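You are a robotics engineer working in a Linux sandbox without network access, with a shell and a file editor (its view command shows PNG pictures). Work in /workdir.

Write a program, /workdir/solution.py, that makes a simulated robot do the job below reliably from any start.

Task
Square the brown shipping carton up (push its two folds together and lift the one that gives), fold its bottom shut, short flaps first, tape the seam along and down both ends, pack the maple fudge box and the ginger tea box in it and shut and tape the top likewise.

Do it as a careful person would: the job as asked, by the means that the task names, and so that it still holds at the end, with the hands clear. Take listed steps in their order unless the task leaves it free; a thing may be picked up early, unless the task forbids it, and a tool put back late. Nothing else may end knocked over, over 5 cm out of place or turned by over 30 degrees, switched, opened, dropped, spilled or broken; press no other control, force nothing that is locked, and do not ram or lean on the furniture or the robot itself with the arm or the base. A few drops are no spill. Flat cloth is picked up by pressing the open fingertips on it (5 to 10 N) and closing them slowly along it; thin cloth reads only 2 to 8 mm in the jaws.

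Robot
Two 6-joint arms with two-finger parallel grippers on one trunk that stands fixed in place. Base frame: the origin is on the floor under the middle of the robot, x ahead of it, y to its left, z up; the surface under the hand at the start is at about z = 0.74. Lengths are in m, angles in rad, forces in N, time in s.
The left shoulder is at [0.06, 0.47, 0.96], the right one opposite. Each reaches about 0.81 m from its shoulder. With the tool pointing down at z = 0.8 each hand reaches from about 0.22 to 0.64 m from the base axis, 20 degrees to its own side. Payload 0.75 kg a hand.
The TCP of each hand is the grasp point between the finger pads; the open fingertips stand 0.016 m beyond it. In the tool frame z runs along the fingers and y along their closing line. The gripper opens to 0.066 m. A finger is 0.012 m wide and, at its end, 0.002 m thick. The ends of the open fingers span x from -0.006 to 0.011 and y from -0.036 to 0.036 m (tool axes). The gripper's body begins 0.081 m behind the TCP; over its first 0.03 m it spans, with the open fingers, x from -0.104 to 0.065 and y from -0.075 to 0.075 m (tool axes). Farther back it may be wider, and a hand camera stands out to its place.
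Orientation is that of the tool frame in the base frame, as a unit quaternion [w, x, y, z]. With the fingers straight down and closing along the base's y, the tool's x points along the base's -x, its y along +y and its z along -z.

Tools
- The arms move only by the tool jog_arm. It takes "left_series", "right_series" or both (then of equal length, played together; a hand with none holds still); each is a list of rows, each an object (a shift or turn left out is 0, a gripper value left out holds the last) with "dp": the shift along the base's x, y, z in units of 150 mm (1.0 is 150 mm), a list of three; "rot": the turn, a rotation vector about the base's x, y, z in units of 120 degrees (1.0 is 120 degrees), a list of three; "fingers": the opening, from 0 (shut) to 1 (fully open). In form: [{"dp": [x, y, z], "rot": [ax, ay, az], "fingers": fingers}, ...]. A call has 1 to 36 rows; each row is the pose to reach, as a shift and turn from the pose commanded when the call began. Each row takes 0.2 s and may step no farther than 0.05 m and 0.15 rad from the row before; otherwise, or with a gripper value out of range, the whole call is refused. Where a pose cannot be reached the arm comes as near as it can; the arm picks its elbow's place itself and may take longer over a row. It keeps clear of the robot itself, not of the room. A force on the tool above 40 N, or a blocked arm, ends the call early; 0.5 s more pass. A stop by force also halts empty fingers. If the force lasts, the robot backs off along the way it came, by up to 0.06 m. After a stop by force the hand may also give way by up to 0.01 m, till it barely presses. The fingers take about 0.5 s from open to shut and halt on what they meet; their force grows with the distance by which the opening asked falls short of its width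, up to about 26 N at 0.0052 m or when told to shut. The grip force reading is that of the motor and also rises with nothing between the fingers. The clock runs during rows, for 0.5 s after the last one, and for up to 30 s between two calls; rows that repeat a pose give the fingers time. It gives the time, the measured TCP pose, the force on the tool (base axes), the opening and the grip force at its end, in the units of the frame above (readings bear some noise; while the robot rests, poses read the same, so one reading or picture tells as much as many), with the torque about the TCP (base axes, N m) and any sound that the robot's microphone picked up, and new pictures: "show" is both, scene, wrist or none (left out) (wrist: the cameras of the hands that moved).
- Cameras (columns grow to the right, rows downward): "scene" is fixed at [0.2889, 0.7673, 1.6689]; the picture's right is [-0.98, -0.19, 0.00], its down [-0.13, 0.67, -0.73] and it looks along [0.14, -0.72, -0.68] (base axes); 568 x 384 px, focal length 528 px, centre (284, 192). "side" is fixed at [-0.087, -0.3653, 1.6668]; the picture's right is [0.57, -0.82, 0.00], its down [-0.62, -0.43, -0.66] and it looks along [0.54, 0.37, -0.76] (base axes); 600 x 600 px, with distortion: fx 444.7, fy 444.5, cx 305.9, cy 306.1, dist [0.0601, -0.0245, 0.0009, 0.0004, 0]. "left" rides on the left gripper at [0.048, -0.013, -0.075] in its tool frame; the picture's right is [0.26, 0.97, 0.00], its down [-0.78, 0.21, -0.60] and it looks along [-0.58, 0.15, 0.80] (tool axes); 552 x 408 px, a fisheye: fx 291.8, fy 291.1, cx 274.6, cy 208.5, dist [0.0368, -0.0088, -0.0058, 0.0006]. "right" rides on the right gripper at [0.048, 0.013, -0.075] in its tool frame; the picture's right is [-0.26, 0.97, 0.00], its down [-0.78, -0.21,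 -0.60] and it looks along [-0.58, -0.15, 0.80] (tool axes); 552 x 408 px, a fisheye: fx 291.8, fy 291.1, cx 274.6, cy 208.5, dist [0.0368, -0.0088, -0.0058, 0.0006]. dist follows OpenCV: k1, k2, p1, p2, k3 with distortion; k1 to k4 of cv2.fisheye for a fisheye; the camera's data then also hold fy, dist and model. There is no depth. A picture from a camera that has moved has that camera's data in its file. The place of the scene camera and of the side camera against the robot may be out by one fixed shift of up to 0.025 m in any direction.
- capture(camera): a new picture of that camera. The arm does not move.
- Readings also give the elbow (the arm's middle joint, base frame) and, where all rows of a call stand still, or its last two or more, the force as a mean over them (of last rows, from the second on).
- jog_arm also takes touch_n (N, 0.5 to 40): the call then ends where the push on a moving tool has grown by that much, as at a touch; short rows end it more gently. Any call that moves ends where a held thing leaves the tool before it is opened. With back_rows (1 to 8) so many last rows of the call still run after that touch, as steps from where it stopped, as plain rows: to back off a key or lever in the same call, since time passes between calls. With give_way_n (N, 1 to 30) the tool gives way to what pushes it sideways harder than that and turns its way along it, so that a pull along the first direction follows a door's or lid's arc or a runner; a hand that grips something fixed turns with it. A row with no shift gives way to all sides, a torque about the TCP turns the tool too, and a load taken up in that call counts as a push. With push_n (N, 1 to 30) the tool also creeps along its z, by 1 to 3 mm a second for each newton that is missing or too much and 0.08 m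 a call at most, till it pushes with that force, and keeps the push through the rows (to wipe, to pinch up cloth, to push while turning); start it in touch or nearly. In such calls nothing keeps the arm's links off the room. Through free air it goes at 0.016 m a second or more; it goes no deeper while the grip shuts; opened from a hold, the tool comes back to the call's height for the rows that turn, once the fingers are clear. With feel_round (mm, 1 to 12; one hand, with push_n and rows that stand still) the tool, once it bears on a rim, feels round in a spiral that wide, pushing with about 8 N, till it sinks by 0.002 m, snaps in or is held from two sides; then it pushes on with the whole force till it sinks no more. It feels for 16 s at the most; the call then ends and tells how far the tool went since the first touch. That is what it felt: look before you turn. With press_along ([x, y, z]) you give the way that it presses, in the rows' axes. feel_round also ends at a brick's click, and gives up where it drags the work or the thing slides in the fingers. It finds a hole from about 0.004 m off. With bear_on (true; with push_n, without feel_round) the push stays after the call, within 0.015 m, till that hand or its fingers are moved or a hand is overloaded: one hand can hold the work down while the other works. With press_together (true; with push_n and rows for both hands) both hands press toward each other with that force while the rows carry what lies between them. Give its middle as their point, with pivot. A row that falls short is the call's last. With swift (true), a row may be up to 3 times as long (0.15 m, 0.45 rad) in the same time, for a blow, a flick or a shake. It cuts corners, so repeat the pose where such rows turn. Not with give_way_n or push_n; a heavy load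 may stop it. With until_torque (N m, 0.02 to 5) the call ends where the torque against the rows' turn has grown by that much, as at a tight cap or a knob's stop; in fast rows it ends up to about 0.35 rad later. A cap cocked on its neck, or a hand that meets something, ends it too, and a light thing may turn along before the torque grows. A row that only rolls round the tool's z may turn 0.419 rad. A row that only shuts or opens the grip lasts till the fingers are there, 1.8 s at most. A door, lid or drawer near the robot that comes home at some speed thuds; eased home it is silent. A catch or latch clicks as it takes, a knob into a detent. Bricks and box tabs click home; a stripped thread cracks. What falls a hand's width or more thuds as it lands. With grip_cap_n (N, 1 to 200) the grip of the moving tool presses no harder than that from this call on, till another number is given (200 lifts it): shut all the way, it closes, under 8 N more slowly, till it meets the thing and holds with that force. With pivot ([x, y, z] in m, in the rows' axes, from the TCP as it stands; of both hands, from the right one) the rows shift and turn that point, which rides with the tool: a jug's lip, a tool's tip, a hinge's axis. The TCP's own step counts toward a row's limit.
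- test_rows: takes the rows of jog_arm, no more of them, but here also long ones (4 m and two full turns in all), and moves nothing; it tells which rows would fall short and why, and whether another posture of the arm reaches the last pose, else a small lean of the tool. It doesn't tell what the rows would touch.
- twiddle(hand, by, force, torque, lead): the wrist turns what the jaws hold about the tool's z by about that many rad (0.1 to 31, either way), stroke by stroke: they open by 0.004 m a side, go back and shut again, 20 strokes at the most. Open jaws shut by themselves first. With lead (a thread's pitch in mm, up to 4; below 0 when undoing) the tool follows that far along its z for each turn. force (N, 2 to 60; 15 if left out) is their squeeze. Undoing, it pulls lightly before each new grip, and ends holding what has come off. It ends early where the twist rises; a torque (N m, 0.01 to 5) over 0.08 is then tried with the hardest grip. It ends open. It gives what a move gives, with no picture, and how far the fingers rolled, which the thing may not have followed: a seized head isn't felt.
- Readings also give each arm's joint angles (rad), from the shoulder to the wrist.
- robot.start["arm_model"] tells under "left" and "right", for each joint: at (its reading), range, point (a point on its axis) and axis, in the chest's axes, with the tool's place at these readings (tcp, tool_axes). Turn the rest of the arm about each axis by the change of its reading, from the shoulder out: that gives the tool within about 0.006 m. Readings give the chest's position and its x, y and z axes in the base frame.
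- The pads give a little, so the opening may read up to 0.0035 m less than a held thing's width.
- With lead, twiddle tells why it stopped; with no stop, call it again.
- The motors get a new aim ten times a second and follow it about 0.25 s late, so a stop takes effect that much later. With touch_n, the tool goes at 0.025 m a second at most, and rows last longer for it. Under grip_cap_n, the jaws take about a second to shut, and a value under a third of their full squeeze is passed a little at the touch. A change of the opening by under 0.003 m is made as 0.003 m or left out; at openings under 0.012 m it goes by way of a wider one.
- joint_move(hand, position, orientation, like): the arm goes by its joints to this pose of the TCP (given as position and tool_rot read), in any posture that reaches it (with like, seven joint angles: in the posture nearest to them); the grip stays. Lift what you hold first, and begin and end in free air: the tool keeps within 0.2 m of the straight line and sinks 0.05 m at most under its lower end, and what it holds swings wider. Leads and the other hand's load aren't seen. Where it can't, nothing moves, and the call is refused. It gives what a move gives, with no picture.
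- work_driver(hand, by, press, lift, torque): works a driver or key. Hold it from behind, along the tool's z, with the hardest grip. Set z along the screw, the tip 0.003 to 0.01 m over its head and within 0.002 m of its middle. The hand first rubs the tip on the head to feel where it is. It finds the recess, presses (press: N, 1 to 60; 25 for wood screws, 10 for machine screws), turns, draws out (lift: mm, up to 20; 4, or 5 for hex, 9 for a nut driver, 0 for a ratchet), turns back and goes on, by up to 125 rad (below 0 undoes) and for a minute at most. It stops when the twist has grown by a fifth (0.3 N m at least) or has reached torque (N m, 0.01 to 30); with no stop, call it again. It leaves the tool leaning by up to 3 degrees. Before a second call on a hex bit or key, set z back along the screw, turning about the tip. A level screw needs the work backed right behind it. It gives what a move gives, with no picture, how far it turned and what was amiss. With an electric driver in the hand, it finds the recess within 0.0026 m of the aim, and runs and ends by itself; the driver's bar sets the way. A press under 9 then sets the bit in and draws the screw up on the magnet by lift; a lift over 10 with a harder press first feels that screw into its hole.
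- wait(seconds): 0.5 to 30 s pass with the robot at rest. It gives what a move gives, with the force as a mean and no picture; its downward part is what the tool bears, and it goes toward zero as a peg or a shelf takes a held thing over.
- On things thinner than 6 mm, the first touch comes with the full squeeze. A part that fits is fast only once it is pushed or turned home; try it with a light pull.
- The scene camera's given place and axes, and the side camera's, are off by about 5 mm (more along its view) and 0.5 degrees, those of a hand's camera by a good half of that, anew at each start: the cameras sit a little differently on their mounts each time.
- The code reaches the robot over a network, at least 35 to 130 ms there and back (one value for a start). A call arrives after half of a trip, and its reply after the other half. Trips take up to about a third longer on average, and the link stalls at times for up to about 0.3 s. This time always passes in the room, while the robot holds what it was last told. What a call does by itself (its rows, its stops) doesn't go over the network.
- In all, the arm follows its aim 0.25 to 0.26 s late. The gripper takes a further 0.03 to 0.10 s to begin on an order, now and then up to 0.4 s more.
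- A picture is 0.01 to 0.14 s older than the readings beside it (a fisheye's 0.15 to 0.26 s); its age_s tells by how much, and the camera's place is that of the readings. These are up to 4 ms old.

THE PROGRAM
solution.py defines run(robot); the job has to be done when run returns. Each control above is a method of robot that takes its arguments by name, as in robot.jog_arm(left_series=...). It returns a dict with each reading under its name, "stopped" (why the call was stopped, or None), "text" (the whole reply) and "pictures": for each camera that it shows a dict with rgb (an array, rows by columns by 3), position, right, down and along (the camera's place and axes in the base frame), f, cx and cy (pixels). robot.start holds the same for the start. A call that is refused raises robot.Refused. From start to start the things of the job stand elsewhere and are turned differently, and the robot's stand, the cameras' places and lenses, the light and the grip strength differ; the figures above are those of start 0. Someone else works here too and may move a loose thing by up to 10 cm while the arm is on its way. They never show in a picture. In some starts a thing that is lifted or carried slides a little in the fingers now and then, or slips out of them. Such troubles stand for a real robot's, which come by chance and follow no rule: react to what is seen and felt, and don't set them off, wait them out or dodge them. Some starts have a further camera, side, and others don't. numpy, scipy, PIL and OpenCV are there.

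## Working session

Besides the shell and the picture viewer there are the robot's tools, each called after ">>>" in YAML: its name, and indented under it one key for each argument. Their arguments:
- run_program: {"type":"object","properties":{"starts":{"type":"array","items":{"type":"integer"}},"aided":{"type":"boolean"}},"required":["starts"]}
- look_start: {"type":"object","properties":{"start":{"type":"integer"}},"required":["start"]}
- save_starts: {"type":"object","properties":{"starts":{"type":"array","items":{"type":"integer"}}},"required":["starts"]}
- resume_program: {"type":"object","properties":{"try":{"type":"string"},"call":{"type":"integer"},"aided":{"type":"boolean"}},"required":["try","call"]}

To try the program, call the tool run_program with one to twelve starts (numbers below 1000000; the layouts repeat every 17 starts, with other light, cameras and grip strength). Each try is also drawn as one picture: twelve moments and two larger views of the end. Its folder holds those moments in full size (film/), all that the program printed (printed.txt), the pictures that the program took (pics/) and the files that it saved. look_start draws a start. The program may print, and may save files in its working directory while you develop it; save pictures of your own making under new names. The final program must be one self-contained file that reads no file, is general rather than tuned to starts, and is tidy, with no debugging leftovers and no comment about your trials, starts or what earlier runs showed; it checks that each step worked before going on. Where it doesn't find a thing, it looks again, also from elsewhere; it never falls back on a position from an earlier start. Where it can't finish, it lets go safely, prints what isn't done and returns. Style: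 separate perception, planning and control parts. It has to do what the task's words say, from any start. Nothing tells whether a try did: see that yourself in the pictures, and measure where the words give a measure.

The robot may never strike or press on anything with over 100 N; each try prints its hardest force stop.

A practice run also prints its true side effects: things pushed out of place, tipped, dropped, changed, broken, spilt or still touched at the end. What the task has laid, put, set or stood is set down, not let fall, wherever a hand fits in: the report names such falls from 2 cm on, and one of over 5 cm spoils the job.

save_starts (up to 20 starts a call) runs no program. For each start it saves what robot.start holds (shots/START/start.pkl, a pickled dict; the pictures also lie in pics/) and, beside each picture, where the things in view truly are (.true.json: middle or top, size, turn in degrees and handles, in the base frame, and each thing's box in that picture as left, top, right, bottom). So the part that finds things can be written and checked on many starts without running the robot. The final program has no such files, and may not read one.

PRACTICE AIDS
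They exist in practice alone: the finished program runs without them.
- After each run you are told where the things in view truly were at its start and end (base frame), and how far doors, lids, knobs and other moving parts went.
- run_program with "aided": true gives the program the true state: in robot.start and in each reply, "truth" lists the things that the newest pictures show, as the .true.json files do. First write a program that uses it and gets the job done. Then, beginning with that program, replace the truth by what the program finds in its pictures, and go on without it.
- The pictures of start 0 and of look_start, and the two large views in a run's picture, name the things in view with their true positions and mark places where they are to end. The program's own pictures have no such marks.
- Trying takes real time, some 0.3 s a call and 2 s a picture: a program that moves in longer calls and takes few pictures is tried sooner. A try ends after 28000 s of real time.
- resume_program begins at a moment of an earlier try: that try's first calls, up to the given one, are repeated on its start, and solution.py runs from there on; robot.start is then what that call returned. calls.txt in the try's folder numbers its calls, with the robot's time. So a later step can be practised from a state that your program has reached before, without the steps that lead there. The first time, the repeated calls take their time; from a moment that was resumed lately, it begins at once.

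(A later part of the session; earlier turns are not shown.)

```bash
cd /workdir; wc src/*; cat src/a_geo.py src/b_see.py
```

```text
  208   900  6653 src/a_geo.py
  309  1921 15975 src/b_see.py
  115   894  5909 src/c_things.py
  360  2393 19573 src/d_plan.py
  185   950  8439 src/e_ctl.py
  285  1227 13275 src/f_job.py
  107   475  6599 src/z_dev.py
 1569  8760 76423 total
"""Erect a flat shipping carton, tape its bottom, pack two boxes in it and tape its top.

Parts: geometry, perception (edge models fitted to the hand cameras' pictures),
planning (waypoints from what was seen), control (soft-arm motion) and the job itself.
Lengths are in m and forces in N; angles are in degrees, except joints and rotation vectors.
"""
from collections import namedtuple

import cv2
import numpy as np
from numpy import degrees as deg, radians as rad
from numpy.linalg import norm
from scipy.optimize import least_squares
from scipy.spatial.transform import Rotation

# =====================================================================================
# Geometry
# =====================================================================================

X, Y, Z = np.eye(3)
ZERO = np.zeros(3)


def vec(*values):
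    return np.array(values, float)


def unit(v):
    return np.asarray(v, float) / norm(v)


def between(angle, u, v):
    """The direction `angle` degrees from u toward v."""
    return u * np.cos(rad(angle)) + v * np.sin(rad(angle))


def heading(angle):
    return between(angle, X, Y)


def azimuth(v):
    return deg(np.arctan2(v[1], v[0]))


def wrap(angle, period=360.0):
    return (angle + period / 2) % period - period / 2


def rot(v):
    return Rotation.from_rotvec(v).as_matrix()


def rotvec(R):
    return Rotation.from_matrix(R).as_rotvec()


def rot_y(a):
    c, s = np.cos(a), np.sin(a)
    return np.array([[c, 0, s], [0, 1, 0], [-s, 0, c]])


def rot_z(a):
    c, s = np.cos(a), np.sin(a)
    return np.array([[c, -s, 0], [s, c, 0], [0, 0, 1]])


def frame(z, x):
    """Axes with the given z and with x as near as possible to the given one."""
    z = unit(z)
    x = unit(x - z * (x @ z))
    return np.c_[x, np.cross(z, x), z]


class Way(namedtuple('Way', 'p R grip load', defaults=(None, None))):
    """A tool pose, with the opening (0..1) and the load expected on the tool; None keeps the last."""

    def shifted(self, d):
        return self._replace(p=self.p + d)

    def turned(self, about, axis, angle):
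        Q = rot(axis * rad(angle))
        return self._replace(p=about + Q @ (self.p - about), R=Q @ self.R)

    def backed(self, distance):
        return self.shifted(-distance * self.R[:, 2])

    def opened(self, grip):
        return self._replace(grip=grip)

    def loaded(self, load=ZERO):
        return self._replace(load=load)

    def toward(self, other, t):
        R = rot(t * rotvec(other.R @ self.R.T)) @ self.R
        return other._replace(p=self.p + t * (other.p - self.p), R=R)

    def distance(self, other, step, turn):
        """How many steps of that length or turn lie between the poses."""
        return max(norm(other.p - self.p) / step, norm(rotvec(other.R @ self.R.T)) / turn)


class Place(namedtuple('Place', 'x y yaw')):
    """Where a thing stands on the table; u is its own x axis and v its y axis."""

    @property
    def p(self):
        return vec(self.x, self.y, TABLE)

    @property
    def R(self):
        return rot_z(rad(self.yaw))

    @property
    def u(self):
        return heading(self.yaw)

    @property
    def v(self):
        return heading(self.yaw + 90)

    def at(self, x, y, z=0.0):
        return self.p + self.R @ vec(x, y, z)

    def world(self, points):
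        return points @ self.R.T + self.p

    def local(self, points):
        return (points - self.p) @ self.R

    def moved(self, x, y, turn=0.0):
        """The place reached by a shift along its own axes and a turn."""
        return Place(*self.at(x, y)[:2], self.yaw + turn)

    def toward(self, other, t):
        return Place(*(np.array(self) + t * (np.array(other) - self)))

    def near(self, other, distance, angle):
        return norm(self.p - other.p) < distance and abs(wrap(self.yaw - other.yaw)) < angle


TABLE = 0.74
SHOULDER = {'left': vec(0.06, 0.47, 0.96), 'right': vec(0.06, -0.47, 0.96)}
SENSE = {'left': -1, 'right': 1}
UPPER_ARM, FOREARM, HAND = vec(0.06, 0, 0.3), 0.3, 0.1997
Q_MIN = vec(-3.05, -1.81, 0.04, -3.05, -1.83, -3.05)
Q_MAX = vec(3.05, 1.22, 3.1, 3.05, 2.19, 3.05)


def forward(hand, q):
    s = SENSE[hand]
    base, fore = rot_z(s * q[0]), rot_y(q[1] + q[2])
    R = base @ fore @ rot_z(s * q[3]) @ rot_y(q[4]) @ rot_z(s * q[5])
    wrist = base @ (rot_y(q[1]) @ UPPER_ARM + FOREARM * fore[:, 2])
    return Way(SHOULDER[hand] + wrist + HAND * R[:, 2], R)


def reach(hand, way):
    return norm(way.backed(HAND).p - SHOULDER[hand])


def flip_wrist(q):
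    return vec(*q[:3], wrap(q[3] + np.pi, 2 * np.pi), -q[4], wrap(q[5] + np.pi, 2 * np.pi))


def inverse(hand, way, near=None):
    s = SENSE[hand]
    wrist = way.backed(HAND).p - SHOULDER[hand]
    upper = norm(UPPER_ARM)
    d = min(norm(wrist), upper + FOREARM - 0.001)
    swing = np.arctan2(wrist[1], wrist[0])
    elbow = np.arccos((d * d - upper ** 2 - FOREARM ** 2) / (2 * upper * FOREARM))
    lean = (np.arctan2(norm(wrist[:2]), wrist[2])
            - np.arctan2(FOREARM * np.sin(elbow), upper + FOREARM * np.cos(elbow)))
    crank = np.arctan2(UPPER_ARM[0], UPPER_ARM[2])
    M = (rot_z(swing) @ rot_y(lean + elbow)).T @ way.R
    q = vec(s * swing, lean - crank, elbow + crank, s * np.arctan2(M[1, 2], M[0, 2]),
            np.arccos(np.clip(M[2, 2], -1, 1)), s * np.arctan2(M[2, 1], -M[2, 0]))
    return q if near is None else min(q, flip_wrist(q), key=lambda c: norm(c - near))


def jacobian(hand, q):
    s = SENSE[hand]
    base = rot_z(s * q[0])
    fore = base @ rot_y(q[1] + q[2])
    twist = fore @ rot_z(s * q[3])
    z = (twist @ rot_y(q[4]))[:, 2]
    elbow = base @ rot_y(q[1]) @ UPPER_ARM
    wrist = elbow + FOREARM * fore[:, 2]
    axes = np.array([s * Z, base[:, 1], base[:, 1], s * fore[:, 2], twist[:, 1], s * z])
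    levers = wrist + HAND * z - np.array([ZERO, ZERO, elbow, wrist, wrist, wrist])
    return np.c_[np.cross(axes, levers), axes].T


def posture(hand, path, near):
    """The joints to begin a path with, and the margin (rad) kept from limits and singularity."""
    options = []
    first = inverse(hand, path[0])
    for q in (first, flip_wrist(first)):
        joints = [q]
        for a, b in zip(path, path[1:]):
            for t in np.linspace(0, 1, int(a.distance(b, 0.02, 0.1)) + 2)[1:]:
                joints.append(inverse(hand, a.toward(b, t), joints[-1]))
        joints = np.array(joints)
        margin = min((joints - Q_MIN).min(), (Q_MAX - joints).min(), abs(joints[:, 4]).min() - 0.1)
        if abs(np.diff(joints, axis=0)).max(initial=0) > 1:
            margin = -1
        options.append((q, margin))
    return max(options, key=lambda o: min(o[1], 0.25) - 0.01 * norm(o[0] - near))


# =====================================================================================
# Perception: pictures, edge models and their fitting
# =====================================================================================

Block = namedtuple('Block', 'centre half R', defaults=(np.eye(3),))
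Edges = namedtuple('Edges', 'points tangents dark part')
Matches = namedtuple('Matches', 'points pixels normals weights')
Sighting = namedtuple('Sighting', 'place score shape')

STAND = Block(vec(-0.1, 0, 0.81), vec(0.305, 0.75, 0.02))
< truncated lines 271-276 >
...5, 1.0, 0.1),
    'orange': (12, 38, 0.45, 1.0, 0.4), 'red': (-25, 11, 0.25, 1.0, 0.25),
    'brown': (10, 48, 0.15, 0.8, 0.08), 'white': (0, 360, 0.0, 0.27, 0.2)}


def sample(image, pixels):
    """Bilinear values of an image at an array of pixel positions."""
    flat = pixels.reshape(-1, pixels.shape[-2], 2).astype(np.float32)
    values = cv2.remap(image, flat, None, cv2.INTER_LINEAR)
    return values.reshape(pixels.shape[:-1] + image.shape[2:])


def blur(image, sigma):
    return cv2.GaussianBlur(image, (0, 0), sigma)


def hidden(points, eye, blocks):
    """Which points have one of the blocks between them and the eye."""
    covered = np.zeros(len(points), bool)
    for block in blocks:
        start, ray = (points - block.centre) @ block.R, (eye - points) @ block.R + 1e-9
        a, b = (-block.half - start) / ray, (block.half - start) / ray
        covered |= np.minimum(a, b).max(1).clip(0.01) < np.maximum(a, b).min(1).clip(None, 1)
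    return covered


class Calibration:
    """How one arm and its camera differ from what the robot reports of them."""

    SPREAD = np.r_[0.015, 0.005, 0.005, 0.04, 0.025, 0.045, np.repeat([0.002, 0.005, 0.003, 0.004], 3), 0.003]

    def __init__(self, hand, values=0 * SPREAD):
        self.hand, self.values = hand, values
        self.joints, self.camera_shift, camera_turn, shift, turn, zoom = np.split(values, [6, 9, 12, 15, 18])
        self.camera_turn, self.turn, self.zoom = rot(camera_turn), rot(turn), 1 + float(zoom[0])
        self.shift = shift + SHOULDER[hand] - self.turn @ SHOULDER[hand]

    def pose(self, q):
        """The tool's true pose at these joint readings."""
        p, R = forward(self.hand, q + self.joints)[:2]
        return Way(self.shift + self.turn @ p, self.turn @ R)

    def on_arm(self, way):
        """A true pose as seen from the arm's slightly misplaced foot."""
        return way._replace(p=(way.p - self.shift) @ self.turn, R=self.turn.T @ way.R)


class View:
    """One picture of a hand camera; it follows later corrections of its arm's calibration."""

    def __init__(self, picture, arm):
        self.arm, self.q, self.gap = arm, arm.q, arm.gap
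        p, R = arm.reading[:2]
        axes = Rotation.from_matrix(np.c_[picture['right'], picture['down'], picture['along']])
        self.mount = R.T @ (picture['position'] - p), R.T @ axes.as_matrix()
        self.focal = np.float32([picture['f'], picture.get('fy', picture['f'])])
        self.middle = np.float32([picture['cx'], picture['cy']])
        self.lens = np.float32([*picture['dist'][::-1], 1])
        self.rgb = blur(np.float32(picture['rgb']), 0.8)
        self.tone = np.log(self.rgb + 25) * np.float32([0.85, 0.5, 0.2])
        self.hsv = cv2.cvtColor(self.rgb / 255, cv2.COLOR_RGB2HSV)
        self.free = self._beside_fingers()
        gx, gy = (cv2.Sobel(self.tone, -1, *order, scale=1 / 8) for order in ((1, 0), (0, 1)))
        xx, yy, xy = (gx * gx).sum(2), (gy * gy).sum(2), (gx * gy).sum(2)
        self.grain = np.dstack([yy - xx, -2 * xy]) * (self.free / (xx + yy + 0.025 ** 2))[..., None]

    def _pixels(self, local, zoom):
        radius = np.hypot(local[..., 0], local[..., 1]) + 1e-9
        angle = np.minimum(np.arctan2(radius, local[..., 2]), 1.5)
        scale = zoom * angle * np.polyval(self.lens, angle * angle) / radius
        return local[..., :2] * scale[..., None] * self.focal + self.middle

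    def project_held(self, points, calibration=None):
        """The pixels of points given in the tool's axes."""
        c = calibration or self.arm.calibration
        return self._pixels((points - self.mount[0] - c.camera_shift) @ c.camera_turn @ self.mount[1], c.zoom)

    def project_finger(self, points, side, calibration=None):
        return self.project_held((points + Y * self.gap / 2) * (1, side, 1), calibration)

    def _beside_fingers(self):
        free = np.pad(np.ones(np.subtract(self.rgb.shape[:2], 2), np.float32), 1)
        for side in (-1, 1):
            for corners in (FINGER_RIM, np.r_[KNUCKLE, FINGER_RIM[[0, 3]]]):
                hull = cv2.convexHull(np.int32(self.project_finger(corners, side)))
                cv2.fillConvexPoly(free, hull, 0)
                cv2.polylines(free, [hull], True, 0, 20)
        return cv2.erode(free, np.ones((5, 5)))

    def fingertip(self, side):
        """The pixel of a fingertip's middle, from the dark finger's outline; fingers open."""
        a, b, c, d = FINGER_RIM
        rim = np.r_[np.linspace(b + 0.3 * (a - b), b, 12), np.linspace(b, c, 12)[1:-1],
                    np.linspace(c, c + 0.25 * (d - c), 12)]
        pixels = self.project_finger(rim, side)
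        outward = np.gradient(pixels, axis=0)[:, ::-1] * (-side, side)
        outward /= norm(outward, axis=1, keepdims=True)
        grey, shift = self.rgb.sum(2), np.zeros(2)
        for step in (1.0, 0.1):
            shifts = shift + step * np.mgrid[-25:26, -25:26].reshape(2, -1).T
            line = pixels + shifts[:, None]
            contrast = sample(grey, line + 1.5 * outward) - sample(grey, line - 1.5 * outward)
            shift = shifts[contrast.sum(1).argmax()]
        return self.project_finger(TIP, side) + shift

    def camera(self, calibration=None):
        c = calibration or self.arm.calibration
        p, R = c.pose(self.q)[:2]
        return p + R @ (self.mount[0] + c.camera_shift), R @ c.camera_turn @ self.mount[1]

    def project(self, points, calibration=None):
        p, R = (a.astype(points.dtype) for a in self.camera(calibration))
        return self._pixels((points - p) @ R, (calibration or self.arm.calibration).zoom)

    def project_edges(self, points, tangents):
        pixels = self.project(points)
        along = self.project(points + 0.002 * tangents) - pixels
        return pixels, along / (np.hypot(along[..., :1], along[..., 1:]) + 1e-9)

    def coloured(self, name):
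        low, high, dull, vivid, dim = COLOURS[name]
        hue, saturation, value = cv2.split(self.hsv)
        return self.free * (((hue - low) % 360 <= high - low) & (saturation >= dull)
                            & (saturation <= vivid) & (value >= dim))

    def match(self, edges, place, width):
        """For each model edge point, the best picture edge within `width` pixels across it."""
        pixels, along = self.project_edges(place.world(edges.points), edges.tangents @ place.R.T)
        normals = along[:, ::-1] * (-1, 1)
        offsets = np.arange(-width, width + 0.1, 0.25)[:, None]
        line = pixels + offsets[..., None] * normals

        def tone(across):
            return sum(sample(self.tone, line + across * normals + k * along) for k in (-2, 0, 2)) / 3

        step = norm(tone(0.8) - tone(-0.8), axis=2)
        ridge = np.minimum(tone(-2.5).sum(2), tone(2.5).sum(2)) - tone(0).sum(2)
        strength = np.where(edges.dark, 2 * ridge, step).clip(0)
        peak = np.pad((strength[1:-1] >= strength[:-2]) & (strength[1:-1] > strength[2:]), ((1, 1), (0, 0)))
        quality = peak * strength ** 2 / (strength ** 2 + 0.06 ** 2) * (sample(self.free, line) > 0.99)
        best = (quality * (1 - 0.5 * (offsets / width) ** 2)).argmax(0), np.arange(len(pixels))
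        return Matches(edges.points, line[best], normals, quality[best])

    def misfit(self, matches, place, error=None):
        pixels = self.project(place.world(matches.points), error)
        return ((pixels - matches.pixels) * matches.normals).sum(1)


class Shape:
    """A thing in its own axes: solid blocks, marks (start, end, dark) and spots of its colour."""

    def __init__(self, colour, spots, blocks, marks=(), wall=90):
        self.colour, self.spots, self.blocks, self.marks = colour, np.array(spots, float), blocks, marks
        self.wall = wall

    def _segments(self, eye):
        for part, (centre, half, R) in enumerate(self.blocks):
            seen_from = (eye - centre) @ R
            for i, j, k in ((0, 1, 2), (1, 2, 0), (2, 0, 1)):
                for sj, sk in ((1, 1), (1, -1), (-1, 1), (-1, -1)):
                    faces = int(sj * seen_from[j] > half[j]) + int(sk * seen_from[k] > half[k])
                    middle = centre + sj * half[j] * R[:, j] + sk * half[k] * R[:, k]
                    if faces == 1 or faces == 2 and min(half[j], half[k]) > 0.008:
                        yield middle - half[i] * R[:, i], middle + half[i] * R[:, i], False, part
        for start, end, dark in self.marks:
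            yield vec(*start), vec(*end), dark, -1

    def edges(self, view, place, eye=None):
        """Points on the edges that show when the thing stands at `place`."""
        eye = view.camera()[0] if eye is None else eye
        rows = []
        for start, end, dark, part in self._segments(place.local(eye)):
            count = int(norm(end - start) / 0.009)
            rows += [(start + (end - start) * (i + 0.5) / count, end - start, dark, part) for i in range(count)]
        points, tangents, dark, part = map(np.array, zip(*rows))
        shown = ~hidden(points, place.local(eye), self.blocks) & ~hidden(place.world(points), eye, [STAND])
        tangents = tangents / norm(tangents, axis=1, keepdims=True)
        return Edges(points[shown], tangents[shown], dark[shown], part[shown])


def robust(misfit, weights, scale):
    """Residuals whose squares sum to a weighted Cauchy loss."""
    return np.sign(misfit) * scale * np.sqrt(weights * np.log1p((misfit / scale) ** 2))


def agreement(view, shape, place, parts=None):
    """The share (0..1) of the model's edges, or of those of some blocks, that the picture bears out."""
    edges = shape.edges(view, place)
    matches = view.match(edges, place, 3)
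    shown = sample(view.free, view.project(place.world(edges.points)))
    counted = np.ones(len(shown), bool) if parts is None else np.isin(edges.part, parts)
    support = matches.weights * np.exp(-(view.misfit(matches, place) / 2) ** 2)
    return support[counted].sum() / max(shown[counted].sum(), 0.6 * counted.sum(), 8)


def refine(views, shape, place):
    for width in (5, 3, 2):
        found = [view.match(shape.edges(view, place), place, width) for view in views]

        def residuals(x):
            return np.concatenate([robust(view.misfit(m, Place(*x)), m.weights, width / 3)
                                   for view, m in zip(views, found)] + [(x - place) * (50, 50, 0.2)])

        place = Place(*least_squares(residuals, place, x_scale=(0.002, 0.002, 1), max_nfev=8).x)
    return place


def candidates(view, shape, guess, span, turn):
    """The few places within span (m) and turn (degrees) of the guess that best suit the picture."""
    random = np.random.default_rng(0)
    edges = shape.edges(view, guess, guess.at(0, 0, 3) if turn > 50 else None)
    chosen = random.permutation(len(edges.points))[:90]
    colour, texture = view.coloured(shape.colour), blur(view.grain, 10)

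    def turned(points, places):
        c, s = np.cos(rad(places[:, 2:])), np.sin(rad(places[:, 2:]))
        x, y, z = points.T
        return np.float32(np.stack([c * x - s * y, s * x + c * y, z + 0 * c], -1))

    def placed(points, places):
        return turned(points, places) + np.float32(places * (1, 1, 0) + TABLE * Z)[:, None]

    def tint(places):
        pixels = view.project(placed(shape.spots, places))
        return sample(colour, pixels).mean(1) / sample(view.free, pixels).mean(1).clip(0.6)

    def outline(places, grain):
        pixels, along = view.project_edges(placed(edges.points[chosen], places),
                                           turned(edges.tangents[chosen], places))
        g, c, s = sample(grain, pixels), along[..., 0], along[..., 1]
        return ((g[..., 0] * (c * c - s * s) + g[..., 1] * 2 * c * s).mean(1)
                / sample(view.free, pixels).mean(1).clip(0.7))

    cell = vec(0.008, 0.008, deg(0.008 / norm(edges.points[:, :2], axis=1).mean()))
    extent = vec(span, span, turn)
    places = guess + random.uniform(-1, 1, (int(np.prod(2 * extent / cell).clip(2000, 60000)), 3)) * extent
    for sigma in (4.0, 2.5, 1.5):
        grain = blur(view.grain, sigma) - texture
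        scores = np.concatenate([tint(part) * outline(part, grain)
                                 for part in np.array_split(places, len(places) // 2000 + 1)])
        ranked, best = places[np.argsort(-scores)[:3000]], []
        while len(ranked) and len(best) < 6 * sigma - 5:
            best.append(ranked[0])
            ranked = ranked[norm((ranked - ranked[0]) / cell, axis=1) > 1.2]
        places = np.repeat(best, 200, 0) + random.normal(size=(200 * len(best), 3)) * cell * sigma / 8
    return [Place(*place) for place in best], tint(np.array(best))


def locate(views, shape, guess, span, turn):
    """The best place for the shape near a guess, and how well the pictures agree with it."""
    sightings = []
    for view in views:
        for place, tint in zip(*candidates(view, shape, guess, span, turn)):
            place = refine(views, shape, place)
            score = np.mean([agreement(other, shape, place) for other in views])
            sightings.append(Sighting(place, score * min(1.0, tint / 0.7), shape))
    return max(sightings, key=lambda s: s.score)


def calibrate(arms, views, sightings):
    """Fit both arms' calibrations, and return the places of the things used.

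    The views show the open fingertips; sightings are {shape: [(view, place), ...]} of things at rest."""
    tips = [(own[0], side, np.median([view.fingertip(side) for view in own], 0))
            for own in ([view for view in views if view.arm is arm] for arm in arms) for side in (-1, 1)]
    shapes = list(sightings)
    rows = [(i, view, place) for i, shape in enumerate(shapes) for view, place in sightings[shape]]
    spread = np.tile(Calibration.SPREAD, len(arms))
    x = np.concatenate([arm.calibration.values for arm in arms]
                       + [np.median([place for _, place in sightings[shape]], 0) for shape in shapes])

    def split(x):
        values, places = x[:len(spread)].reshape(len(arms), -1), x[len(spread):].reshape(-1, 3)
        return {arm: Calibration(arm.hand, v) for arm, v in zip(arms, values)}, [Place(*place) for place in places]

    for width, scale in ((5, 30), (6, 2), (4, 1), (3, 0.7), (2, 0.7)):
        found = [view.match(shapes[i].edges(view, place), place, width) for i, view, place in rows]

        def residuals(x):
            fits, places = split(x)
            return np.concatenate(
                [robust(view.misfit(m, places[i], fits[view.arm]), m.weights, scale) / 3
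                 for (i, view, _), m in zip(rows, found)]
                + [view.project_finger(TIP, side, fits[view.arm]) - pixel for view, side, pixel in tips]
                + [x[:len(spread)] / spread])

        x = least_squares(residuals, x, x_scale='jac', max_nfev=8).x
        fits, places = split(x)
        for arm in arms:
            arm.calibration = fits[arm]
        rows = [(i, view, places[i]) for i, view, _ in rows]
    return dict(zip(shapes, places))
```

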